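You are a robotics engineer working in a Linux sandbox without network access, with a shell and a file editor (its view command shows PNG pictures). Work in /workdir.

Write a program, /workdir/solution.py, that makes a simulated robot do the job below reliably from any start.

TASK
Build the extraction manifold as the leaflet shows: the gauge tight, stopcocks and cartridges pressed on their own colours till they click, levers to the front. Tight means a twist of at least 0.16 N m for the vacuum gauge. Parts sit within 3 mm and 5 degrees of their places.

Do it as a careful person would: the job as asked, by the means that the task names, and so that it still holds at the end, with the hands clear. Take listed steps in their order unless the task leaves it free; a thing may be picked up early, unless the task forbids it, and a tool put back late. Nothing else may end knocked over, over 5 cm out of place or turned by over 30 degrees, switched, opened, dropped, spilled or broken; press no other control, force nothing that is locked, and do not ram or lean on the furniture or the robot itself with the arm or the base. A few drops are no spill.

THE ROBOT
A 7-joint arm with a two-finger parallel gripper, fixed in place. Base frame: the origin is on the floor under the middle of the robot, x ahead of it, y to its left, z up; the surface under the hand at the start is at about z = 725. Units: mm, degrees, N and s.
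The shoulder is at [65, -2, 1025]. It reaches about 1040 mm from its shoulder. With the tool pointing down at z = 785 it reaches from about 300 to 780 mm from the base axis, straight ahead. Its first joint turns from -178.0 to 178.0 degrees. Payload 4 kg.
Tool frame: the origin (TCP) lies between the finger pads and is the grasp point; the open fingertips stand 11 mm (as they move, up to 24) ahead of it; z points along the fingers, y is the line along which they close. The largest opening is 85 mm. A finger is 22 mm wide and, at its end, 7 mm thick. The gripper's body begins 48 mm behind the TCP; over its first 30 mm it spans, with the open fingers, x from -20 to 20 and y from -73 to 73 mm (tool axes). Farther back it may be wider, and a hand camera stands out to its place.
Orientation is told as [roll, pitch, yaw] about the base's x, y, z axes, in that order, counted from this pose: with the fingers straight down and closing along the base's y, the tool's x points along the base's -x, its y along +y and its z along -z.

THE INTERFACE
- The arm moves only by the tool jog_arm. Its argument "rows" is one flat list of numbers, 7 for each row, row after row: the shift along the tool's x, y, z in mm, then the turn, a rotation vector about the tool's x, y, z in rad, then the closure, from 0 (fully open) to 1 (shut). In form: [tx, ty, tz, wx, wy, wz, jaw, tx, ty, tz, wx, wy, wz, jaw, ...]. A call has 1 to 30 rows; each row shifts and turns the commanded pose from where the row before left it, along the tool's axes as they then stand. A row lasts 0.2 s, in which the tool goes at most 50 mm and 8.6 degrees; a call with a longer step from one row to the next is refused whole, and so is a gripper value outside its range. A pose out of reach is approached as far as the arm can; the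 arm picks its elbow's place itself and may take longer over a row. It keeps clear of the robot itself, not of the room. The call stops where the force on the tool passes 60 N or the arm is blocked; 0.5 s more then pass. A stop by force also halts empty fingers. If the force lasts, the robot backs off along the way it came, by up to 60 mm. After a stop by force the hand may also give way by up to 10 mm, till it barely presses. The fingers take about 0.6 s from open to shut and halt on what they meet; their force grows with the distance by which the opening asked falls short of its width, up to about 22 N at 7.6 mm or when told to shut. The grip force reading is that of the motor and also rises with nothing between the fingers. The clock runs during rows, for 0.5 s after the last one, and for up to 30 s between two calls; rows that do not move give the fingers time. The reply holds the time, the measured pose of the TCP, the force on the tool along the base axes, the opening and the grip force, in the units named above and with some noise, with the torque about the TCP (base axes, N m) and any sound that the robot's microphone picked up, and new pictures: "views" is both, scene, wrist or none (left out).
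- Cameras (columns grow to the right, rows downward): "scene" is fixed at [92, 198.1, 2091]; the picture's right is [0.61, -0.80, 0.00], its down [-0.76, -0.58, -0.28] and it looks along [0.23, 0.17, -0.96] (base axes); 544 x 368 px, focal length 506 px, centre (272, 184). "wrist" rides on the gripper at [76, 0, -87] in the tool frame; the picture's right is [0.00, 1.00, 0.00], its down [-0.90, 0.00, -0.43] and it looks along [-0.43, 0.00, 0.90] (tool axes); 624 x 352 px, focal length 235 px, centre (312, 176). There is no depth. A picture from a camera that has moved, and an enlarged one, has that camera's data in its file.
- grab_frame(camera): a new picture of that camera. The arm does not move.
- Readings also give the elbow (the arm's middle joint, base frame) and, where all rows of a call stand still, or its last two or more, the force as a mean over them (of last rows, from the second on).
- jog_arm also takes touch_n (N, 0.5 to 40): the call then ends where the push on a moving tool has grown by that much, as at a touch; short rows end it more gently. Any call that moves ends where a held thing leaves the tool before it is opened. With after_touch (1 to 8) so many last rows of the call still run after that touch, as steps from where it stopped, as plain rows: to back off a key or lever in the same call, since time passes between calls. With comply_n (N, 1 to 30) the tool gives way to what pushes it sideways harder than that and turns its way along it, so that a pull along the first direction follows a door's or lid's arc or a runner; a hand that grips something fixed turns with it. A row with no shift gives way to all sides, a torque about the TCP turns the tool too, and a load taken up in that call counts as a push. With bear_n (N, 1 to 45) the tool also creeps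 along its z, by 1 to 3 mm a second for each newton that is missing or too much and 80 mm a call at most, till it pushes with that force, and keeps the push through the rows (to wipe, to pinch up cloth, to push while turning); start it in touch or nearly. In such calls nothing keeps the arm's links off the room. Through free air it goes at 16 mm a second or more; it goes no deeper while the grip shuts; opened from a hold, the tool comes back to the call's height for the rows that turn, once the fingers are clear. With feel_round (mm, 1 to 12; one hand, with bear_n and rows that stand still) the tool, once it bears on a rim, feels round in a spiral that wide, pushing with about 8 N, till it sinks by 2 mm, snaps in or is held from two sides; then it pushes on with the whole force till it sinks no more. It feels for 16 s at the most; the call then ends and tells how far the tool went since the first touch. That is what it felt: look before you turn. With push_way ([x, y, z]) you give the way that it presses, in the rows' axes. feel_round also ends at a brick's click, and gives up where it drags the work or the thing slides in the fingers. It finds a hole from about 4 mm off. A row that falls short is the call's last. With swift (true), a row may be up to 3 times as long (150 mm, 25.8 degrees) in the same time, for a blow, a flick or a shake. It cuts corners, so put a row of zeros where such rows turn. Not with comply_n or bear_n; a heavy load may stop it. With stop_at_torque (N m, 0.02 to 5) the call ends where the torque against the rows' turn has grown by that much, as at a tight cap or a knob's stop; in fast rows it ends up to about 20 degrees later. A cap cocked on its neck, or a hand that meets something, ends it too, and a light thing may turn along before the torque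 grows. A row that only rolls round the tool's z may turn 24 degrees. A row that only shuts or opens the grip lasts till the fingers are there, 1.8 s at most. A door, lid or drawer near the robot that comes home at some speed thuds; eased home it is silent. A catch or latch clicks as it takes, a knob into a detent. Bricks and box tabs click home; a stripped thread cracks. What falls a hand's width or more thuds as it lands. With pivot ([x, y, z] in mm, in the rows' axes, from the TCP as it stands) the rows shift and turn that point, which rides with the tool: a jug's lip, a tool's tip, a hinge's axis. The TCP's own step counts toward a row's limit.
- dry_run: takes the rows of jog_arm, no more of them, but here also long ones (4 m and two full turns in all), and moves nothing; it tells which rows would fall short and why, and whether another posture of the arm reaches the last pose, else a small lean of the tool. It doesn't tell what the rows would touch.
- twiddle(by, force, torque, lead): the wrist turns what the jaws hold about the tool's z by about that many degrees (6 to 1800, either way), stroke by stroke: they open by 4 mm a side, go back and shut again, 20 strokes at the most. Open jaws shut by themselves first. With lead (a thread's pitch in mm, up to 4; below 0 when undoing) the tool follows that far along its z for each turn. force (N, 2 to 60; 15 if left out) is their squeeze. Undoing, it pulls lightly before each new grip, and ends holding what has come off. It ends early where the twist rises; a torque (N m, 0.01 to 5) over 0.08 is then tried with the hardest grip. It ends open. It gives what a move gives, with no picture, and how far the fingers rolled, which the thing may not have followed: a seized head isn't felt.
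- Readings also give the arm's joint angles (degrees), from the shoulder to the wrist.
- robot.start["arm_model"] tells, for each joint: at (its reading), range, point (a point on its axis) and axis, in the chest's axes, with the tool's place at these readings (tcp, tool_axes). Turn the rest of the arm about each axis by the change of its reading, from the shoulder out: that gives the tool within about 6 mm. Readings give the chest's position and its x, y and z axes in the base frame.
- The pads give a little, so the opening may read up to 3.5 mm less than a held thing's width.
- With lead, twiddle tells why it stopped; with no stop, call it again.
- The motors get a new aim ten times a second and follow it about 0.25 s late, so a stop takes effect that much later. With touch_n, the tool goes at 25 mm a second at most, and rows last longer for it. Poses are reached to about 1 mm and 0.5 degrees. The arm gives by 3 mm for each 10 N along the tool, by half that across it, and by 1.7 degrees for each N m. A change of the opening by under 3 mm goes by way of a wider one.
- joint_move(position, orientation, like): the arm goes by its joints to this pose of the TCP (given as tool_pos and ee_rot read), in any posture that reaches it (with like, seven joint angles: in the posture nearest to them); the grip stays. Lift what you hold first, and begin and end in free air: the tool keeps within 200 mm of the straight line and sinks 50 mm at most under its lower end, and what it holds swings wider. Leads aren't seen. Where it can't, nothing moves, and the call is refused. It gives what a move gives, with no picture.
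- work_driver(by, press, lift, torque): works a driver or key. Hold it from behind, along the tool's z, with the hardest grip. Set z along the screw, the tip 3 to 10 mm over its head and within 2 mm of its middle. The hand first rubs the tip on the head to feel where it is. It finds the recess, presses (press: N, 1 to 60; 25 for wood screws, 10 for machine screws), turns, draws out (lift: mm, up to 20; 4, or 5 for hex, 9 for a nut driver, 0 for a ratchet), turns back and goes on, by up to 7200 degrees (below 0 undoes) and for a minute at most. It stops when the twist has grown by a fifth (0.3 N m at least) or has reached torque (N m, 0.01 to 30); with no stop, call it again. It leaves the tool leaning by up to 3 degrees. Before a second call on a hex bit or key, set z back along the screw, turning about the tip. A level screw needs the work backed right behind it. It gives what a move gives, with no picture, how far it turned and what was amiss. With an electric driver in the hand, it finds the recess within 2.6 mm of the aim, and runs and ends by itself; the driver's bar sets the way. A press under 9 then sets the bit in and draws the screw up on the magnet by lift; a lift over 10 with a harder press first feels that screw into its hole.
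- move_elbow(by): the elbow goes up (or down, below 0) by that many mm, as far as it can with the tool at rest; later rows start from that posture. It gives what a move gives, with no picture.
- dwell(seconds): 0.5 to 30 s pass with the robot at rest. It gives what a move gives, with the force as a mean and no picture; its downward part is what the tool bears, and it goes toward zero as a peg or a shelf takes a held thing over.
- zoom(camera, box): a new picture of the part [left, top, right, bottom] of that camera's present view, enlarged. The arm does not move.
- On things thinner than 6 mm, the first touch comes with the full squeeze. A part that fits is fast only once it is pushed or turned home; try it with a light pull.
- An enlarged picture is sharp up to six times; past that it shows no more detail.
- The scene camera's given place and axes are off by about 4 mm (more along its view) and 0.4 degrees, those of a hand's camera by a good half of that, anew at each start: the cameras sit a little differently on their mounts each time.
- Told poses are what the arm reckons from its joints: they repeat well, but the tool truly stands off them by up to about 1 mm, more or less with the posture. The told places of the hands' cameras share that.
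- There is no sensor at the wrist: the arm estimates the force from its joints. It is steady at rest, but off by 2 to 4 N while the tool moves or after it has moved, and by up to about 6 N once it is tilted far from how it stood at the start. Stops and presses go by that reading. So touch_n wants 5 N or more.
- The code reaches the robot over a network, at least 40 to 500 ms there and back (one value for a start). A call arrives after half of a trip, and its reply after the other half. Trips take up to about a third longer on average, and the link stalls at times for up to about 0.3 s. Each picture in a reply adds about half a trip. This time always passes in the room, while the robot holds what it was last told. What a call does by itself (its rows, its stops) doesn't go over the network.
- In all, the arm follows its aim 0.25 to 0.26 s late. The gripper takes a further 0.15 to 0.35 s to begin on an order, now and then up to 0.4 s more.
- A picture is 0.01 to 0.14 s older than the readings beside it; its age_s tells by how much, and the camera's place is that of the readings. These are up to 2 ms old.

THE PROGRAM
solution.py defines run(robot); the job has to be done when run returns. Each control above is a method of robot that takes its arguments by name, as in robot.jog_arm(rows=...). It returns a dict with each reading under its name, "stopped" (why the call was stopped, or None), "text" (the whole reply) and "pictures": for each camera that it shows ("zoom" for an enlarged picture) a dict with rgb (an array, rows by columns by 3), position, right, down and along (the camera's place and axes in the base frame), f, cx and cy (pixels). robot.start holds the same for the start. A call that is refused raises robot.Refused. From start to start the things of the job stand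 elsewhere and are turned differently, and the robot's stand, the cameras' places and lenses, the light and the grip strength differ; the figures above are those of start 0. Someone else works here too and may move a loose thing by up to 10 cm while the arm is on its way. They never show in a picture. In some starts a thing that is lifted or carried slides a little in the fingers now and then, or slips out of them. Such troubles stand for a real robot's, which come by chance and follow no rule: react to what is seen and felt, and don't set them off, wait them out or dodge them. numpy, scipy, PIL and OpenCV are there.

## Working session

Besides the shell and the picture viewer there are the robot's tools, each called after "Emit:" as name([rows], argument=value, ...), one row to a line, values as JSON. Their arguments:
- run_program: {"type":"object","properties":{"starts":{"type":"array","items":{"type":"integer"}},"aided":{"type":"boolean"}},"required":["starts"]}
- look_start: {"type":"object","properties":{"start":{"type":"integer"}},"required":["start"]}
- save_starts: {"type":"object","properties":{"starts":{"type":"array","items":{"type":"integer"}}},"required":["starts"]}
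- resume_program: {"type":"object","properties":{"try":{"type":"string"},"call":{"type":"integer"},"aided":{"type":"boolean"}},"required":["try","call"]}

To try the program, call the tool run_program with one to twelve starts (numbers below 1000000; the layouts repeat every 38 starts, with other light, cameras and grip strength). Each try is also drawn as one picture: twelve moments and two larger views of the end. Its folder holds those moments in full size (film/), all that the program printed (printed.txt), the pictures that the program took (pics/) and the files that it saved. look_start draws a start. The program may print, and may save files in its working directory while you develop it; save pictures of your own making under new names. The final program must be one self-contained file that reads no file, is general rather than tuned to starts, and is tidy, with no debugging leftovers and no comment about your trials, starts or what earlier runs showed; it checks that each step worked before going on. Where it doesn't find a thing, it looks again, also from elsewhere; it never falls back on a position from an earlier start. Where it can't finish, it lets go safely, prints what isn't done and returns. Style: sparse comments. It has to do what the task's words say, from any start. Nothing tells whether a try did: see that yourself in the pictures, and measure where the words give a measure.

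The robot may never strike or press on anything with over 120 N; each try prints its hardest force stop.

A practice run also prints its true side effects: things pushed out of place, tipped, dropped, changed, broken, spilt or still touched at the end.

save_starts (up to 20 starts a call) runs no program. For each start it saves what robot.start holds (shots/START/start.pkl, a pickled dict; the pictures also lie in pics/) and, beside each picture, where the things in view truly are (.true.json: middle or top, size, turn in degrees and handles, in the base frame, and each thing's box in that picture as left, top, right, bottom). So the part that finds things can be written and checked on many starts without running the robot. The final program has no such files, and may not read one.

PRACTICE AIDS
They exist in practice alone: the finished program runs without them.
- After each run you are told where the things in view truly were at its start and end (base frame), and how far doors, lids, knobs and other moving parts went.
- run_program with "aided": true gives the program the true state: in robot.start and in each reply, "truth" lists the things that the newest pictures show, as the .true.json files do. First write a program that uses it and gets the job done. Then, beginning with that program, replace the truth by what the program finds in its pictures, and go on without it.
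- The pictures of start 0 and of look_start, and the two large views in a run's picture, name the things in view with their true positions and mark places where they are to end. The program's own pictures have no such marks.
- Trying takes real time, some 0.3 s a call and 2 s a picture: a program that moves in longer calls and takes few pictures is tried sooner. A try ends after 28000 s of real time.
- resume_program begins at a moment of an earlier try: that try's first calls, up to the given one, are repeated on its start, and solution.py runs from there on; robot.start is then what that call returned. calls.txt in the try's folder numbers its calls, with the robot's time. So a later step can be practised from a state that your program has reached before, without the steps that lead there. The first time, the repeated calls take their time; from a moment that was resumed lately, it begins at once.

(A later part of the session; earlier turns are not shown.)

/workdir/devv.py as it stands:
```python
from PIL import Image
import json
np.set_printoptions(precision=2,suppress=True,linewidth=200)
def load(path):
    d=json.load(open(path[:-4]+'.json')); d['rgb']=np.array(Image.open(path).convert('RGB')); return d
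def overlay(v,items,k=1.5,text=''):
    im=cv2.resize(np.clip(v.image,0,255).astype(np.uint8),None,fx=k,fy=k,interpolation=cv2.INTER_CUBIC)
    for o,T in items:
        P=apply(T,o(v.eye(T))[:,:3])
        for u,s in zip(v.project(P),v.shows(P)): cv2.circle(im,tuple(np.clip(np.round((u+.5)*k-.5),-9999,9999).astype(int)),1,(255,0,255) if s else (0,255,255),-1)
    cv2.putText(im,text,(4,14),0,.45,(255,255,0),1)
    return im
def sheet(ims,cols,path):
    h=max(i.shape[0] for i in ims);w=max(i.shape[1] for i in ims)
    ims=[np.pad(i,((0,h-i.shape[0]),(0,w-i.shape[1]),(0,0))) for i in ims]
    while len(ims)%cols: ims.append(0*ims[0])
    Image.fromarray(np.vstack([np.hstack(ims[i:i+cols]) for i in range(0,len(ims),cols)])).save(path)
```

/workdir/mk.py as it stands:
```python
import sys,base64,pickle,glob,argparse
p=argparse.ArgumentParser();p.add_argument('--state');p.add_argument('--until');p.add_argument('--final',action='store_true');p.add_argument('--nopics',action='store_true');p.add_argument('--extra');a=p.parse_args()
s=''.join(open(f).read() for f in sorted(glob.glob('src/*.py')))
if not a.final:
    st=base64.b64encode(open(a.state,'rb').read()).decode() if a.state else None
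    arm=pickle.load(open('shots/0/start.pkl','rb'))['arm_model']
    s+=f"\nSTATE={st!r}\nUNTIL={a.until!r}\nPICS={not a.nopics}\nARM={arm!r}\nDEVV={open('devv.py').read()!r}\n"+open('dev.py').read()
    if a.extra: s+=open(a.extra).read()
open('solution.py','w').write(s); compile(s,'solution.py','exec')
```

```bash
cd /workdir; d=$(ls -d runs/*|tail -1); ls $d | grep -v fit; cut -c1-230 $d/log.txt | tr -s ' ' | head -120
```

```text
calls.txt
film
film.png
log.txt
pics
printed.txt
solution.py
state_0.pkl
state_16.pkl
state_24.pkl
state_65.pkl
=== camera check at call 0 real 0
 fit1 tank_outline recognise<survey share 0.94 d[-0.73 0.06 -1.18 -0. -0. 1.65] -> [490.93 -44.08 723.82 -2.35 0. ]
 fit2 tray_outline recognise<survey share 0.73 d[ 1.67 1.4 -3.39 0. 0. 1.44] -> [ 406.23 -228.7 721.61 -82.56 0. ]
 fit3 tray_marks recognise<survey share 0.06 d[-0. -0. -0. 0. -0. -0.] -> [ 406.23 -228.7 721.61 -82.56 0. ]
 fit4 tray_marks recognise<survey share 0.25 d[ 0. -0. -0. 0. -0. -0.] -> [ 414.16 -227.67 721.61 97.44 0. ]
 fit5 rack_outline recognise<survey share 0.88 d[ 0.38 -1.1 -0.58 -0. 0. 1.77] -> [ 428.2 142.88 724.42 -174.23 0. ]
 fit6 stand_outline recognise<survey share 0.83 d[-3.03 2.38 5.21 0. -0. 0.34] -> [445.91 335.89 730.21 52.34 0. ]
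 fit7 lid_outline recognise<survey share 0.94 d[-1.59 1.57 -2.72 -0. -0. 1.76] -> [589.28 158.34 722.28 -90.24 0. ]
#7 8.1 12 travel<travel [516.1,-45.0,940.1] [0.2,0.0,59.2] F[-2.1,1.2,-1.5] M0.2 w85.2 j24,94,-104 
 fit8 tank_outline sight<calibrate share 0.92 d[-1.42 3.09 -0.84 0. -0. 0.16] -> [489.64 -40.93 724.16 -2.19 0. ]
#10 12.8 19 travel<travel [514.8,-41.7,938.5] [0.1,-0.1,174.1] F[0.0,0.7,-0.7] M0.14 w85.2 j-3,94,-2 
 fit9 tank_outline sight<calibrate share 1.00 d[-7.01 1.33 -0.14 0. -0. -0.04] -> [482.69 -39.34 724.02 -2.23 0. ]
#13 17.5 19 travel<travel [507.6,-39.8,938.6] [0.2,0.1,-70.8] F[0.4,-0.1,-1.3] M0.07 w85.2 j-31,94,100 
 fit10 tank_outline sight<calibrate share 0.25 d[ 1.81 0.69 0.28 0. -0. -0.13] -> [484.52 -38.72 724.31 -2.36 0. ]
 fit11 tank_outline recognise<sight share 0.96 d[-0.96 0.54 0.35 -0. -0. 1.65] -> [484.27 -46.23 724.38 -2.35 0. ]
 fit12 tank_outline recognise<sight share 0.61 d[-0.7 2.04 0.32 -0. 0. 1.66] -> [509.63 -47.25 724.34 -2.34 0. ]
 fit13 tank_outline calibrate<calibrate share 0.43 d[-4.44 -3.84 18.39 0.51 0.39 0.43] -> [479.68 -49.89 743.39 -1.92 0.64]
 fit14 tank_outline calibrate<calibrate share 1.00 d[-1.84 6.86 -0.98 -0.01 -0.03 0.1 ] -> [482.71 -39.3 724.02 -2.25 0.03]
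 fit15 tank_outline calibrate<calibrate share 0.95 d[ 0.11 -0.43 -0.73 -0.23 -0.2 0.12] -> [484.36 -46.67 724.27 -2.23 0.31]
=== tray at call 16 real 18
#17 25.1 30 travel<travel [438.7,-193.6,895.7] [0.1,0.2,57.3] F[0.1,0.0,-1.4] M0.11 w85.2 j27,104,-81 
#18 27.6 10 travel<travel [424.4,-226.3,886.6] [-0.2,0.1,7.7] F[0.6,1.4,-0.6] M0.25 w85.2 j40,105,-117 
 fit16 tray_outline sight<read_tray share 0.36 d[ 2.93 -0.35 -0.55 -0. -0. 0.09] -> [ 414.12 -224.72 724.45 97.53 0. ]
 fit17 tray_outline recognise<sight share 0.89 d[-0.99 1.06 -0.46 0. -0. 1.54] -> [ 400.11 -226.57 724.54 -82.46 0. ]
 fit18 tray_outline recognise<sight share 0.71 d[-0.23 1.15 -0.44 -0. 0. 1.54] -> [ 408.04 -225.52 724.56 97.54 0. ]
 fit19 tray_marks recognise<sight share 0.72 d[-0. -0. -0. 0. -0. 0.] -> [ 400.11 -226.57 724.54 -82.46 0. ]
 fit20 tray_marks recognise<sight share 0.22 d[ 0. -0. -0. 0. 0. 0.] -> [ 408.04 -225.52 724.54 97.54 0. ]
#21 34.1 27 travel<travel [390.1,-227.9,886.6] [0.2,0.0,-172.5] F[0.6,0.9,-2.2] M0.1 w85.2 j-6,109,39 
 fit21 tray_outline sight<read_tray share 0.64 d[ 0.36 0.02 0.04 0. -0. -0.04] -> [ 400.18 -226.93 724.59 -82.51 0. ]
 fit22 tray_outline recognise<sight share 0.82 d[ 0.36 0.07 0.07 0. -0. -2.47] -> [ 400.25 -226.91 724.61 -82.47 0. ]
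 fit23 tray_outline recognise<sight share 0.69 d[ 0.6 -0.64 0.14 -0. 0. -2.47] -> [ 408.14 -225.87 724.69 97.53 0. ]
 fit24 tray_marks recognise<sight share 0.69 d[-0. 0. -0. -0. -0. -0.] -> [ 400.25 -226.91 724.61 -82.47 0. ]
 fit25 tray_marks recognise<sight share 0.16 d[ 0. 0. 0. -0. 0. 0.] -> [ 408.18 -225.87 724.61 97.53 0. ]
 fit26 stopcock_outline read_tray<g share 0.81 d[-0.16 -0.23 -0. -0. 0. 0. ] -> [ 344.16 -170.62 744.61 -82.47 0. ]
 fit27 lever_outline lever<read_tray share 0.65 d[ 0. -0. 0. 0. 0. 0.48] -> [ 344.16 -170.62 744.61 -101.5 0. ]
 fit28 stopcock_outline read_tray<g share 0.73 d[-0.2 -0.42 -0. -0. 0. 0. ] -> [ 349.47 -212.24 744.61 -82.47 0. ]
 fit29 lever_outline lever<read_tray share 0.62 d[ 0. 0. -0. -0. 0. -0.11] -> [ 349.47 -212.24 744.61 -93.08 0. ]
 fit30 stopcock_outline read_tray<g share 0.84 d[ 0.04 -0.37 -0. -0. -0. 0. ] -> [ 355.05 -254.11 744.61 -82.47 0. ]
 fit31 lever_outline lever<read_tray share 0.69 d[-0. -0. 0. 0. -0. 0.26] -> [ 355.05 -254.11 744.61 -67.21 0. ]
 fit32 stopcock_outline read_tray<g share 0.70 d[ 0.24 -0.56 -0. -0. -0. 0. ] -> [ 360.39 -295.97 744.61 -82.47 0. ]
 fit33 lever_outline lever<read_tray share 0.58 d[-0. -0. 0. 0. -0. 0.39] -> [ 360.39 -295.97 744.61 -52.08 0. ]
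=== gauge at call 24 real 28
#25 37.5 8 travel<travel [453.6,-220.3,829.8] [0.1,-0.2,-142.3] F[-0.3,2.2,-0.7] M0.23 w52.0 j-12,103,58 
 fit34 tray_outline sight<pick share 0.69 d[-0.54 -0.6 -0.76 0. -0. -0.02] -> [ 399.58 -226.46 723.85 -82.5 0. ]
 fit35 tray_outline recognise<sight share 0.86 d[ 1.79 -3.21 -0.5 0. -0. 1.5 ] -> [ 399.74 -226.53 724.11 -82.5 0. ]
 fit36 tray_outline recognise<sight share 0.86 d[-0.18 2.02 -0.52 0. -0. 1.5 ] -> [ 399.73 -226.53 724.1 -82.5 0. ]
 fit37 tray_marks recognise<sight share 0.85 d[-0. 0. -0. -0. -0. -0.] -> [ 399.74 -226.53 724.11 -82.5 0. ]
 fit38 tray_marks recognise<sight share 0.12 d[-0. 0. 0. -0. -0. 0.] -> [ 407.67 -225.48 724.11 97.5 0. ]
 fit39 above pick<fit_gauge share 0.95 d[ 0.43 -0.11 0. -0. -0. -0. ] -> [ 453.22 -219.91 743.11 -82.5 0. ]
#29 39.1 2 pick<fit_gauge [453.8,-220.1,804.7] [0.0,0.0,-142.4] F[-2.2,2.4,0.7] M0.21 w52.0 j-11,104,57 
#30 40.5 4 align<pick [453.5,-220.0,801.8] [0.0,0.2,-142.4] F[-0.9,-1.3,-0.1] M0.2 w52.0 j-11,104,57 
#31 42.5 7 pick<fit_gauge {'touch_n': 9} [453.1,-220.1,786.9] [0.0,0.2,-142.4] F[-0.6,1.0,0.3] M0.15 w52.0 j-11,105,57 
#32 44.4 2 grip<pick [453.0,-220.1,786.9] [-0.1,0.2,-142.4] F[-0.7,0.5,-0.1] M0.1 w39.6 j-11,105,57 
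#33 45.4 2 pick<fit_gauge [452.7,-220.0,801.7] [0.0,0.2,-142.4] F[-1.4,0.3,-2.5] M0.0 w39.6 j-11,104,57 
#34 49.8 19 travel<travel [632.4,-48.5,886.9] [-0.1,0.4,-45.1] F[-2.1,1.5,-2.4] M0.19 w39.6 j-37,70,121 
 fit40 tank_outline sight<bring share 0.98 d[-0.02 0.01 0.41 -0. -0. -0.06] -> [485.66 -42.36 725.4 -2.31 0. ]
 fit41 gauge_outline check_hold<check_hold share 0.82 d[-0.32 0.12 0.71 -0.22 0.65 -0. ] -> [631.7 -48.21 843.83 14.8 0.75]
 HOLD gauge tip moved [ 0.27 -0.22 -0.71] turn [0.68 0.13 0. ] mid [631.89 -48.14 859.83] tilt 0.8 truth ([631.0, -48.0, 860.0], 15.0, 1, [844.0, 876.0])
#37 51.9 6 lower<fit_gauge [631.8,-49.1,817.2] [0.4,0.2,-44.6] F[-1.0,1.4,-1.0] M0.26 w39.6 j-35,75,119 
#38 53.5 5 align<lower [631.7,-49.3,813.1] [0.4,0.2,-44.7] F[-0.5,1.6,-1.0] M0.15 w39.6 j-35,75,119 
#39 54.9 4 align<lower [631.4,-48.4,813.4] [0.9,0.0,-44.7] F[0.6,0.5,-2.1] M0.24 w39.6 j-35,76,119 
#40 56.3 4 align<lower [632.3,-49.2,813.3] [0.4,0.2,-45.2] F[-1.3,0.6,-1.6] M0.24 w39.6 j-35,75,118 
#41 57.7 4 align<lower [631.8,-48.4,814.1] [0.2,-0.3,-44.7] F[0.2,1.0,-1.9] M0.21 w39.6 j-35,76,118 
#42 61.0 14 lower<fit_gauge {'touch_n': 7} [631.9,-48.8,805.0] [0.6,-0.1,-44.6] F[-1.3,-0.1,0.9] M0.17 w39.6 j-34,76,118 stopped in row 14: the force on the tool changed by as much as was asked; the commanded pose now lies on the 
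#43 62.0 2 press<fit_gauge {'bear_n': 4} [631.9,-48.8,805.0] [0.6,-0.1,-44.6] F[-1.3,0.5,3.0] M0.2 w39.6 j-34,76,118 
#44 71.8 30 turn<fit_gauge {'stop_at_torque': 0.25} [631.7,-46.7,804.1] [0.4,-0.1,82.2] F[0.2,1.4,2.0] M0.24 w39.6 j24,77,-77 
#45 73.6 6 turn<fit_gauge {'stop_at_torque': 0.25} [632.2,-47.2,803.9] [0.4,-0.2,35.5] F[-0.6,-0.7,-0.2] M0.14 w39.6 j35,77,-117 
#46 75.0 2 grip<fit_gauge [631.9,-47.1,803.6] [0.4,-0.2,35.1] F[-0.4,-1.4,-0.9] M0.04 w50.4 j35,78,-117 
#47 81.6 30 turn<fit_gauge [630.9,-48.7,803.2] [0.7,0.0,-91.2] F[-0.9,0.9,-0.8] M0.14 w50.4 j-23,77,78 
#48 83.4 6 turn<fit_gauge [631.3,-48.8,802.5] [0.8,-0.1,-44.5] F[-0.6,-0.3,-1.5] M0.14 w50.4 j-34,77,118 
#49 84.8 4 align<fit_gauge [631.5,-47.8,800.7] [-0.1,0.1,-44.6] F[-1.5,1.0,0.5] M0.14 w50.4 j-34,76,118 
#50 86.7 2 grip<fit_gauge [631.4,-47.9,801.0] [-0.1,0.1,-44.6] F[-1.2,0.9,-0.5] M0.15 w40.0 j-34,76,118 
#51 87.7 2 press<fit_gauge {'bear_n': 4} [631.4,-47.9,800.9] [-0.1,0.1,-44.6] F[-3.6,1.2,5.7] M0.12 w40.0 j-34,76,118 
#52 95.5 30 turn<fit_gauge {'stop_at_torque': 0.25} [631.3,-47.8,800.2] [-0.3,0.2,81.9] F[-2.9,2.6,4.2] M0.18 w40.0 j25,78,-77 
#53 97.2 6 turn<fit_gauge {'stop_at_torque': 0.25} [631.3,-47.8,800.0] [-0.2,0.1,35.4] F[-0.8,2.8,4.2] M0.24 w40.0 j36,78,-116 
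#54 99.1 2 grip<fit_gauge [631.3,-47.8,800.0] [-0.2,0.1,35.4] F[-0.9,1.8,-0.8] M0.24 w50.4 j36,78,-116 
#55 105.7 30 turn<fit_gauge [630.8,-47.4,797.0] [0.1,0.0,-91.2] F[-1.2,2.1,-2.2] M0.15 w50.8 j-23,76,78 
#56 107.5 6 turn<fit_gauge [630.9,-47.6,796.3] [0.1,0.2,-44.7] F[-0.6,2.3,-1.3] M0.23 w50.8 j-34,76,118 
#57 109.1 5 align<fit_gauge [631.9,-48.2,792.7] [0.1,0.1,-44.7] F[-0.7,1.0,-1.0] M0.18 w50.8 j-34,76,118 
#58 111.0 2 grip<fit_gauge [631.9,-48.3,793.1] [0.1,0.1,-44.7] F[-0.8,0.8,-1.0] M0.16 w39.6 j-34,76,118 
#59 112.0 2 press<fit_gauge {'bear_n': 4} [631.9,-48.3,793.1] [0.1,0.1,-44.7] F[-3.3,1.6,6.2] M0.16 w39.6 j-34,76,118 
#60 113.5 30 turn<fit_gauge {'stop_at_torque': 0.25} [631.8,-49.1,792.8] [-0.4,0.4,-67.5] F[-0.6,-1.3,-0.5] M0.25 w39.6 j-28,75,99 stopped in row 5: the torque grew by the amount asked; the commanded pose is now the measured one
#61 115.3 6 turn<fit_gauge [631.8,-49.1,792.8] [-0.5,0.5,-70.3] F[-0.6,0.3,0.7] M0.3 w39.6 j-28,75,97 
#62 117.1 6 turn<fit_gauge [631.8,-49.3,792.8] [-0.6,1.0,-72.5] F[0.8,-0.1,-2.9] M0.67 w39.6 j-27,75,95 
#63 118.5 2 grip<release [632.4,-49.2,794.0] [-0.5,0.2,-73.5] F[2.1,0.4,2.3] M0.3 w52.0 j-27,75,94 
#64 119.5 2 release<fit_gauge [630.9,-48.7,808.1] [-0.3,0.2,-73.6] F[-1.1,1.7,-2.6] M0.01 w52.0 j-27,75,94 
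#65 120.8 4 release<fit_gauge [630.9,-48.2,858.1] [-0.2,0.2,-73.6] F[-1.4,0.7,-1.8] M0.05 w52.0 j-28,73,95 
=== rack at call 65 real 87
#66 127.1 28 travel<travel [429.1,145.0,848.8] [0.0,0.1,95.5] F[-0.6,1.6,-0.3] M0.21 w30.0 j20,113,-92 
 fit42 rack_outline sight<pick share 0.49 d[ 1.63 -1.38 2.67 -0. -0. 0.12] -> [ 426.44 144.09 727.67 -174.11 0. ]
 fit43 rack_outline recognise<sight share 0.82 d[-1.1 -0.75 0.84 0. -0. 1.91] -> [422.16 144.55 725.84 5.91 0. ]
 fit44 rack_outline recognise<sight share 0.80 d[ 4.12 1.11 0.88 0. -0. -2.05] -> [422.13 144.55 725.88 5.95 0. ]
#69 128.6 2 pick<fit_rack [423.5,145.4,825.7] [0.1,0.2,95.5] F[-0.9,-0.4,-1.9] M0.39 w30.0 j19,115,-91 
#70 130.0 4 align<pick [422.7,145.5,823.8] [0.0,0.1,95.5] F[0.6,1.8,-0.8] M0.22 w30.0 j19,115,-91 
#71 131.4 4 align<pick [422.8,145.5,823.9] [0.0,0.1,96.0] F[0.1,1.2,-0.7] M0.25 w30.0 j19,115,-90 
#72 132.8 4 align<pick [421.9,145.1,824.0] [0.0,0.1,96.0] F[0.5,1.8,-0.5] M0.26 w30.0 j19,116,-90 
#73 135.5 11 pick<fit_rack {'touch_n': 9} [421.7,144.4,799.0] [0.0,0.1,96.0] F[-0.1,2.1,0.0] M0.17 w30.0 j17,117,-89 
#74 136.9 2 grip<pick [421.6,144.4,799.1] [-0.4,-0.1,96.0] F[0.4,2.0,-1.3] M0.24 w16.0 j17,117,-88 
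#75 138.1 3 pick<fit_rack [421.5,144.1,819.5] [-0.4,-0.1,96.0] F[-0.4,-0.5,-2.5] M-0.02 w16.0 j18,116,-90 
#76 140.9 11 travel<travel [485.1,-42.0,922.4] [-0.5,-0.2,88.0] F[-0.3,1.1,-2.1] M0.32 w16.0 j28,102,-72 
 fit45 tank_outline sight<bring share 0.88 d[-1.16 -0.1 0.09 -0. -0. -0.17] -> [484.5 -42.41 725.48 -2.48 0. ]
 fit46 rack_outline check_hold<check_hold share 0.69 d[ 0.34 1.06 -0.21 2.55 0.12 -0.06] -> [485.37 -42.84 848.92 177.85 2.46]
 HOLD rack tip moved [1.06 0.34 0.21] turn [0.11 2.55 0.04] mid [485.29 -41.32 884.39] tilt 2.5 truth ([485.0, -42.0, 884.0], 178.0, 0, [848.0, 919.0])
#79 142.3 2 lower<fit_rack [484.6,-44.8,900.3] [-0.3,-2.7,87.5] F[-1.4,1.9,-2.6] M0.25 w16.0 j26,104,-68 
#80 143.9 5 align<lower [484.6,-44.9,895.0] [-0.3,-2.7,87.5] F[-1.0,-0.7,-0.4] M0.19 w16.0 j26,104,-68 
#81 149.9 27 lower<fit_rack {'touch_n': 7} [485.3,-44.5,812.8] [-0.2,-2.7,88.0] F[0.3,1.4,0.6] M0.16 w16.0 j22,109,-62 stopped in row 27: the force on the tool changed by as much as was asked; the commanded pose now lies on the r
!!! rack Trouble("it doesn't go down into the tank") [('fit_rack', 1001)]
 TRUTH [([485.0, -43.0, 774.0], 177.0, 2, [738.0, 811.0])]
END real 104
```

```bash
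cd /workdir && ls && wc -l src/*.py dev.py mk.py && cat src/a_vision.py
```

```text
base.py
dev.py
devv.py
geo.py
mk.py
mont.py
pics
pr.sh
runs
shots
solution.py
src
start0
tmp
  417 src/a_vision.py
  223 src/b_arm.py
  435 src/c_job.py
   77 dev.py
    9 mk.py
 1161 total
"""Builds the extraction manifold: gauge, rack, tubes, lid, stopcocks, cartridges.

Lengths are in mm and angles in degrees. A pose is a 4 x 4 matrix; a part's own frame
has its origin in the middle of its underside, with z up.
"""
import itertools

import cv2
import numpy as np
from scipy.optimize import least_squares
from scipy.spatial.transform import Rotation

BENCH = 725.0
ROW = (-63.0, -21.0, 21.0, 63.0)
PORTS = dict(zip(("red", "yellow", "green", "blue"), ROW))


class Trouble(Exception):
    """A step did not work out."""


# ---------------------------------------------------------------- geometry

def pose(x=0.0, y=0.0, z=0.0, yaw=0.0):
    c, s = np.cos(np.radians(yaw)), np.sin(np.radians(yaw))
    return np.array([[c, -s, 0, x], [s, c, 0, y], [0, 0, 1, z], [0, 0, 0, 1]], float)


def nudge(v):
    """The pose, or poses, for a shift and a rotation vector."""
    v = np.array(v, float)
    T = np.zeros(v.shape[:-1] + (4, 4))
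    T[..., :3, :3] = Rotation.from_rotvec(v[..., 3:], degrees=True).as_matrix()
    T[..., :3, 3] = v[..., :3]
    T[..., 3, 3] = 1
    return T


def difference(A, B):
    """The nudge that takes A to B, in A's axes."""
    D = inv(A) @ B
    return np.r_[D[:3, 3], Rotation.from_matrix(D[:3, :3]).as_rotvec(degrees=True)]


def inv(T):
    return np.linalg.inv(T)


def apply(T, points):
    return np.asarray(points, float) @ T[:3, :3].T + T[:3, 3]


def raised(T, by):
    return pose(z=by) @ T


def bearing(v):
    return np.degrees(np.arctan2(v[1], v[0]))


def yaw_of(T):
    return bearing(T[:2, 0])


def tilt_of(T):
    return np.degrees(np.arccos(np.clip(T[2, 2], -1, 1)))


def wrap(angle):
    return (angle + 180) % 360 - 180


def unit(v):
    return v / (np.linalg.norm(v, axis=-1, keepdims=True) + 1e-12)


def behind(eye, points, low, high):
    """Which points a box hides from the eye."""
    way = points - eye + 1e-9
    a, b = (np.array(low) - eye) / way, (np.array(high) - eye) / way
    enter, leave = np.minimum(a, b).max(-1), np.maximum(a, b).min(-1)
    return (enter < leave) & (leave > 0) & (enter < 0.99)


# ---------------------------------------------------------------- outlines
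# An outline has a row for each edge point: its place, its direction, and the mix of
# red, green and blue that is higher on its left side. It depends on where the eye is.

LIGHT = np.full(3, 1 / 3)
DARK = -LIGHT
CREAM = np.array([0.9, 0.4, -0.5])
TEAL = np.array([-1.6, 1.3, 0.3])
EITHER = np.zeros(3)
HUES = {"red": np.array([1, -0.8, -0.2]), "yellow": np.array([0.4, 0.6, -1]),
        "green": np.array([-0.8, 1, -0.2]), "blue": np.array([-0.6, -0.4, 1])}
ABOVE = np.array([0.0, 1.0, 1e4])


def line(a, b, mix, n):
    a, b = np.array(a, float), np.array(b, float)
    t = (np.arange(n)[:, None] + 0.5) / n
    return np.hstack([a + t * (b - a), np.tile(np.r_[unit(b - a), mix], (n, 1))])


def rectangle(x, y, z, a, b, mix, gap=6.0):
    corners = np.array([(x - a, y - b, z), (x + a, y - b, z), (x + a, y + b, z), (x - a, y + b, z)])
    return np.vstack([line(p, q, mix, max(3, int(np.linalg.norm(q - p) / gap)))
                      for p, q in zip(corners, np.roll(corners, -1, 0))])


def arc(x, y, z, r, mix, n=16, middle=0.0, half=np.pi):
    t = middle + half * ((np.arange(n) + 0.5) * 2 / n - 1)
    return np.c_[x + r * np.cos(t), y + r * np.sin(t), z + 0 * t,
                 -np.sin(t), np.cos(t), 0 * t, np.tile(mix, (n, 1))]


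def barrel(eye, r, low, high, mix, band=False, n=12):
    """The contour of a cylinder, or of a band round one."""
    near = np.arctan2(eye[1], eye[0])
    half = np.arccos(min(0.99, r / (np.hypot(*eye[:2]) + 1e-6)))
    left, right = (r * np.array([np.cos(a), np.sin(a)]) for a in (near + half, near - half))
    edges = [line([*left, low], [*left, high], mix, n), line([*right, high], [*right, low], mix, n)]
    for z, sign in ((low, 1), (high, -1)):
        if band or sign * (eye[2] - z) > 0:
            edges.append(arc(0, 0, z, r, sign * mix, n, near, half))
        else:
            edges.append(arc(0, 0, z, r, -sign * mix, n, near + np.pi, np.pi - half))
    return np.vstack(edges)


def unhidden(eye, edges, *boxes):
    edges = np.vstack(edges)
    for low, high in boxes:
        edges = edges[~behind(eye, edges[:, :3], low, high)]
    return edges


def tank_outline(eye):
    plate = rectangle(33, 0, 3, 133, 44, DARK)
    return unhidden(eye, [rectangle(0, 0, 93, 96, 40, TEAL), rectangle(0, 0, 93, 90, 34, -TEAL),
                          plate[plate[:, 0] > 100], rectangle(146, 0, 41.6, 15.8, 15.8, LIGHT)],
                    ((126, -20, 3), (166, 20, 41)))


def rack_outline(eye):
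    return unhidden(eye, [rectangle(0, 0, 7.5, 89.3, 33.3, DARK), rack_deck_outline(eye)],
                    ((-86, -15, 33), (86, 15, 36.5)), ((-8, -5, 37), (8, 5, 71)))


def rack_deck_outline(eye):
    return unhidden(eye, [rectangle(0, 0, 37, 86, 15, EITHER, 9)] + [arc(x, 0, 36.5, 8.5, DARK) for x in ROW],
                    ((-8, -5, 37), (8, 5, 71)))


def stand_outline(eye):
    top = unhidden(eye, [rectangle(0, 0, 26, 84, 22, CREAM)], *[((x - 8, -8, 27), (x + 8, 8, 71)) for x in ROW])
    holes = [arc(x, 0, 26, 8.3, -CREAM, 8, np.arctan2(eye[1], eye[0] - x), np.pi if eye is ABOVE else 1.4)
             for x in ROW]
    return np.vstack([top] + holes)


def lid_outline(eye):
    edges = [rectangle(0, 0, 13.7, 97.7, 41.8, CREAM, 12)]
    for colour, x in PORTS.items():
        hue = HUES[colour]
        edges += [arc(x, 0, 28, 10.9, hue, 24), arc(x, 0, 28, 4.3, -hue, 8),
                  rectangle(x, -27.5, 14, 13.9, 8.4, hue)]
    return unhidden(eye, edges, ((-84, -13, 14), (84, 13, 27.5)))


def tray_outline(eye):
    top = unhidden(eye, [rectangle(0, 4, 28, 84, 70, CREAM)], ((-20, 34, 33), (20, 74, 51)))
    holes = [arc(x, 0, 28, 8, -CREAM, 8, np.arctan2(eye[1], eye[0] - x), np.pi if eye is ABOVE else 1.4)
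             for x in ROW]
    return np.vstack([top] + holes)


def tray_marks(eye):
    """What tells the tray's front from its back."""
    return tray_outline(eye)[-32:]


def above(outline, z):
    def upper(eye):
        rows = outline(eye)
        return rows[rows[:, 2] > z]
    return upper


def gauge_outline(eye):
    return np.vstack([arc(0, 0, 32.2, 18.1, LIGHT, 48), arc(0, 0, 32.6, 1.8, DARK, 8),
                      barrel(eye, 19.9, 16.9, 31.2, DARK)])


def tube_outline(eye):
    return np.vstack([arc(0, 0, 66, 6.8, DARK, 24), arc(0, 0, 66, 8, EITHER, 24),
                      barrel(eye, 8, 0, 66, EITHER)[:36], barrel(eye, 8.1, 44, 58, CREAM, True)[24:]])


def lever_outline(eye):
    return rectangle(0, -13.5, 30.7, 1.45, 2.1, LIGHT, 0.5)


def stopcock_outline(colour):
    def outline(eye):
        return unhidden(eye, [barrel(eye, 6.5, 8, 34, HUES[colour]), arc(0, 0, 34, 4, DARK)],
                        ((-2, -16, 12), (2, -11, 30)), ((-4, -12, 15), (4, -6.6, 23)))
    return outline


def cartridge_outline(colour):
    def outline(eye):
        band = unhidden(eye, [barrel(eye, 7.55, 28.5, 62, HUES[colour], True, 16)[:48]], ((-9, -9, 68), (9, 9, 70)))
        return np.vstack([band, arc(0, 0, 70, 6.3, DARK, 24), arc(0, 0, 70, 9.5, EITHER, 16)])
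    return outline


# ---------------------------------------------------------------- pictures

def white_balance(rgb):
    pixels = rgb.reshape(-1, 3).astype(np.float32) + 1
    level = pixels.mean(1)
    usable = (level >= np.median(level)) & (pixels.max(1) < 250)
    if usable.sum() < 100:
        return np.ones(3, np.float32)
    return 1 / np.median(pixels[usable] / level[usable, None], axis=0)


def sample(image, pixels, how=cv2.INTER_LINEAR):
    return cv2.remap(image, pixels.astype(np.float32), None, how, borderMode=cv2.BORDER_REPLICATE)


def slopes(image, mix, blur, floor):
    """The direction in which a mix of colours grows; it fades out where the slope is weak."""
    level = cv2.GaussianBlur(image.mean(2), (0, 0), 3 * blur) + 15
    plane = cv2.GaussianBlur(image @ np.float32(mix if np.any(mix) else LIGHT), (0, 0), blur)
    g = np.dstack([cv2.Sobel(plane, -1, 1, 0), cv2.Sobel(plane, -1, 0, 1)]) * (blur / 8 / level[..., None])
    return g / np.sqrt((g * g).sum(2, keepdims=True) + floor ** 2)


class View:
    """A picture with its camera. `mount` corrects the camera's told place."""

    def __init__(self, picture, gains, mount=np.eye(4), blinds=()):
        self.told = np.eye(4)
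        axes = np.array([picture["right"], picture["down"], picture["along"]], float).T
        self.told[:3, :3] = Rotation.from_matrix(axes).as_matrix()
        self.told[:3, 3] = picture["position"]
        self.T = self.told @ mount
        self.f = picture["f"]
        self.centre = np.array([picture["cx"], picture["cy"]]) - 0.5
        self.image = cv2.GaussianBlur(np.float32(picture["rgb"]) * np.float32(gains), (0, 0), 0.7)
        self.size = np.array(self.image.shape[1::-1])
        self.blinds = list(blinds)

    def project(self, points):
        q = (points - self.T[:3, 3]) @ self.T[:3, :3]
        return self.f * q[..., :2] / np.maximum(q[..., 2:], 1) + self.centre

    def on_plane(self, pixels, z):
        q = (np.asarray(pixels, float) - self.centre) / self.f
        rays = q @ self.T[:3, :2].T + self.T[:3, 2]
        return self.T[:3, 3] + rays * (z - self.T[2, 3]) / np.minimum(rays[..., 2:], -0.05)

    def eye(self, T):
        return apply(inv(T), self.T[:3, 3])

    def scale(self, point):
        """Pixels to the mm."""
        return self.f / max(30.0, (point - self.T[:3, 3]) @ self.T[:3, 2])

    def shows(self, points):
        pixels = self.project(points)
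        seen = ((pixels > 3) & (pixels < self.size - 4)).all(-1)
        for T, low, high in self.blinds:
            seen &= ~behind(self.eye(T), apply(inv(T), points), low, high)
        return seen

    def colours(self, points):
        return sample(self.image, self.project(points)[None])[0]

    def plan(self, corner, shape, step, z):
        """The picture as it falls on a level plane, and where it has something to show."""
        y, x = np.mgrid[:shape[0], :shape[1]] * step
        points = np.dstack([x + corner[0], y + corner[1], 0 * x + z])
        blur = 0.4 * step * self.scale(points[shape[0] // 2, shape[1] // 2])
        return sample(cv2.GaussianBlur(self.image, (0, 0), min(blur, 6)), self.project(points)), self.shows(points)

    def normals(self, points, ways):
        pixels = self.project(points)
        along = unit(self.project(points + 0.1 * ways) - pixels)
        return pixels, along, along[..., ::-1] * [1, -1]

    def edges(self, outline, T, reach):
        """For the outline's points in view, the best edge within `reach` mm."""
        rows = outline(self.eye(T))
        rows = rows[self.shows(apply(T, rows[:, :3]))]
        if len(rows) < 6:
            return np.zeros((0, 3)), np.zeros((0, 2)), np.zeros((0, 2)), 0, 1.0
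        points = apply(T, rows[:, :3])
        pixels, along, left = self.normals(points, rows[:, 3:6] @ T[:3, :3].T)
        span = max(2.5, reach * self.scale(points.mean(0)))
        offsets = np.arange(-np.ceil(span) - 1, np.ceil(span) + 1.1, 0.5)
        across = pixels[:, None] + offsets[:, None] * left[:, None]
        profile = np.mean([sample(self.image, across + k * along[:, None], cv2.INTER_CUBIC)
                           for k in (-2, -1, 0, 1, 2)], 0)
        rise = (profile[:, 4:] - profile[:, :-4]) / (profile.mean((1, 2), keepdims=True) + 15)
        offsets = offsets[2:-2]
        mix = rows[:, None, 6:]
        rise = np.where(mix.any(2), (rise * mix).sum(2), np.abs(rise.mean(2)))
        before, at, after = rise[:, :-2], rise[:, 1:-1], rise[:, 2:]
        peak = (at >= before) & (at > after) & (at > 0.025)
        merit = peak * np.sqrt(np.abs(at)) * np.exp(-0.7 * (offsets[1:-1] / span) ** 2)
        i, j = np.arange(len(rows)), merit.argmax(1)
        found = peak[i, j]
        shift = offsets[j + 1] + 0.25 * (after - before)[i, j] / np.maximum((2 * at - before - after)[i, j], 1e-9)
        return rows[found, :3], (pixels + shift[:, None] * left)[found], left[found], len(rows), span


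def search(view, outline, z, low, high, step=3.0, yaws=range(0, 360, 4), count=4):
    """The likeliest upright poses of a thing standing at height z between two corners."""
    rows = outline(ABOVE)
    rows = rows[::1 + len(rows) // 130]
    pad = int(np.linalg.norm(rows[:, :2], axis=1).max() / step) + 2
    w, h = (np.subtract(high, low) / step).astype(int) + 1
    plans, fields = {}, {}
    keys = [(2 * round(row[2] / 2), *row[6:]) for row in rows]
    for key in set(keys):
        if key[0] not in plans:
            plans[key[0]] = view.plan(np.subtract(low, pad * step), (h + 2 * pad, w + 2 * pad), step, z + key[0])
        image, seen = plans[key[0]]
        fields[key] = cv2.split(slopes(image, key[1:], 0.9, 0.015) * seen[..., None])
    best, best_yaw = np.full((h, w), -1, np.float32), np.zeros((h, w))
    for yaw in yaws:
        turn = pose(yaw=yaw)[:2, :2]
        places = np.round(rows[:, :2] @ turn.T / step).astype(int) + pad
        lefts = np.c_[-rows[:, 4], rows[:, 3]] @ turn.T / len(rows)
        total = np.zeros((h, w), np.float32)
        for key, (x, y), left in zip(keys, places, lefts):
            if any(key[1:]):
                for field, share in zip(fields[key], left):
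                    cv2.scaleAdd(field[y:y + h, x:x + w], share, total, total)
        best_yaw[total > best] = yaw
        best = np.maximum(best, total)
    found = []
    for _ in range(count):
        y, x = np.unravel_index(best.argmax(), best.shape)
        found.append((pose(low[0] + x * step, low[1] + y * step, z, best_yaw[y, x]), float(best[y, x])))
        cv2.circle(best, (int(x), int(y)), 2, -1, -1)
    return found


def best_of(view, outline, poses, grain):
    """The pose, of many about `grain` mm apart, whose outline suits the picture best."""
    middle = poses[len(poses) // 2]
    rows = outline(view.eye(middle))
    blur = max(1.0, 0.6 * grain * view.scale(apply(middle, rows[:, :3].mean(0))))
    score = np.zeros(len(poses))
    turns = poses[:, :3, :3].transpose(0, 2, 1)
    for mix in np.unique(rows[:, 6:], axis=0):
        part = rows[(rows[:, 6:] == mix).all(1)]
        pixels, _, left = view.normals(part[:, :3] @ turns + poses[:, None, :3, 3], part[:, 3:6] @ turns)
        agree = (sample(slopes(view.image, mix, blur, 0.02), pixels) * left).sum(2) ** 3
        agree *= ((pixels > 0) & (pixels < view.size)).all(2)
        score += (agree if mix.any() else 0.6 * np.abs(agree)).sum(1)
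    return poses[score.argmax()]


def fit(view, outline, T, slack, reaches=(4, 2.5, 1.5, 0.8), prior=None):
    """Lays an outline on the picture's edges. `slack` is how far each of the pose's six
    numbers may be off the prior. Gives the pose and the share of points that match."""
    prior = T if prior is None else prior
    slack = np.maximum(slack, 1e-3)
    probes = nudge(0.01 * np.eye(6))
    share = 0.0
    for reach in reaches:
        points, pixels, left, shown, span = view.edges(outline, T, reach)
        if len(points) < 6:
            return T, 0.0

        def misses(at):
            return ((view.project(apply(at, points)) - pixels) * left).sum(1)

        for width in np.array([0.6, 0.4, 0.25, 0.18, 0.18]) * span:
            miss = misses(T)
            J = np.stack([(misses(T @ probe) - miss) / 0.01 for probe in probes], 1)
            weight = 1 / (1 + (miss / width) ** 2) ** 2
            H = J.T @ (weight[:, None] * J) + np.diag(slack ** -2.0)
            T = T @ nudge(-np.linalg.solve(H, J.T @ (weight * miss) + difference(prior, T) / slack ** 2))
        close = max(1.0, 0.25 * view.scale(apply(T, points.mean(0))))
        share = (np.abs(misses(T)) < close).sum() / max(shown, 0.4 * len(outline(view.eye(T))))
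    return T, share


def calibrate(views, outline, T):
    """The hand camera's true seat, and the thing's pose, from views of it from several sides."""
    x = np.zeros(10)
    slack = np.array([3, 3, 3, 0.3, 0.3, 0.3, 20, 20, 0.3, 5])

    def place(x):
        for view in views:
            view.T = view.told @ nudge(x[:6])
        return T @ pose(*x[6:])

    seen = [view.edges(outline, fit(view, outline, T, (8, 8, 4, 0.5, 0.5, 2), (6, 4, 2.5, 1.5, 0.8))[0], 0.8)
            for view in views]

    def misses(x):
        at = place(x)
        return np.concatenate([((view.project(apply(at, points)) - pixels) * left).sum(1)
                               for view, (points, pixels, left, _, _) in zip(views, seen)])

    weight = 1.0
    for width in (3, 1.5, 1, 1):
        x = least_squares(lambda x: np.r_[0.4 * weight * misses(x), x / slack], x).x
        weight = 1 / (1 + (misses(x) / width) ** 2)
    return nudge(x[:6]), place(x), np.median(np.abs(misses(x)))
```

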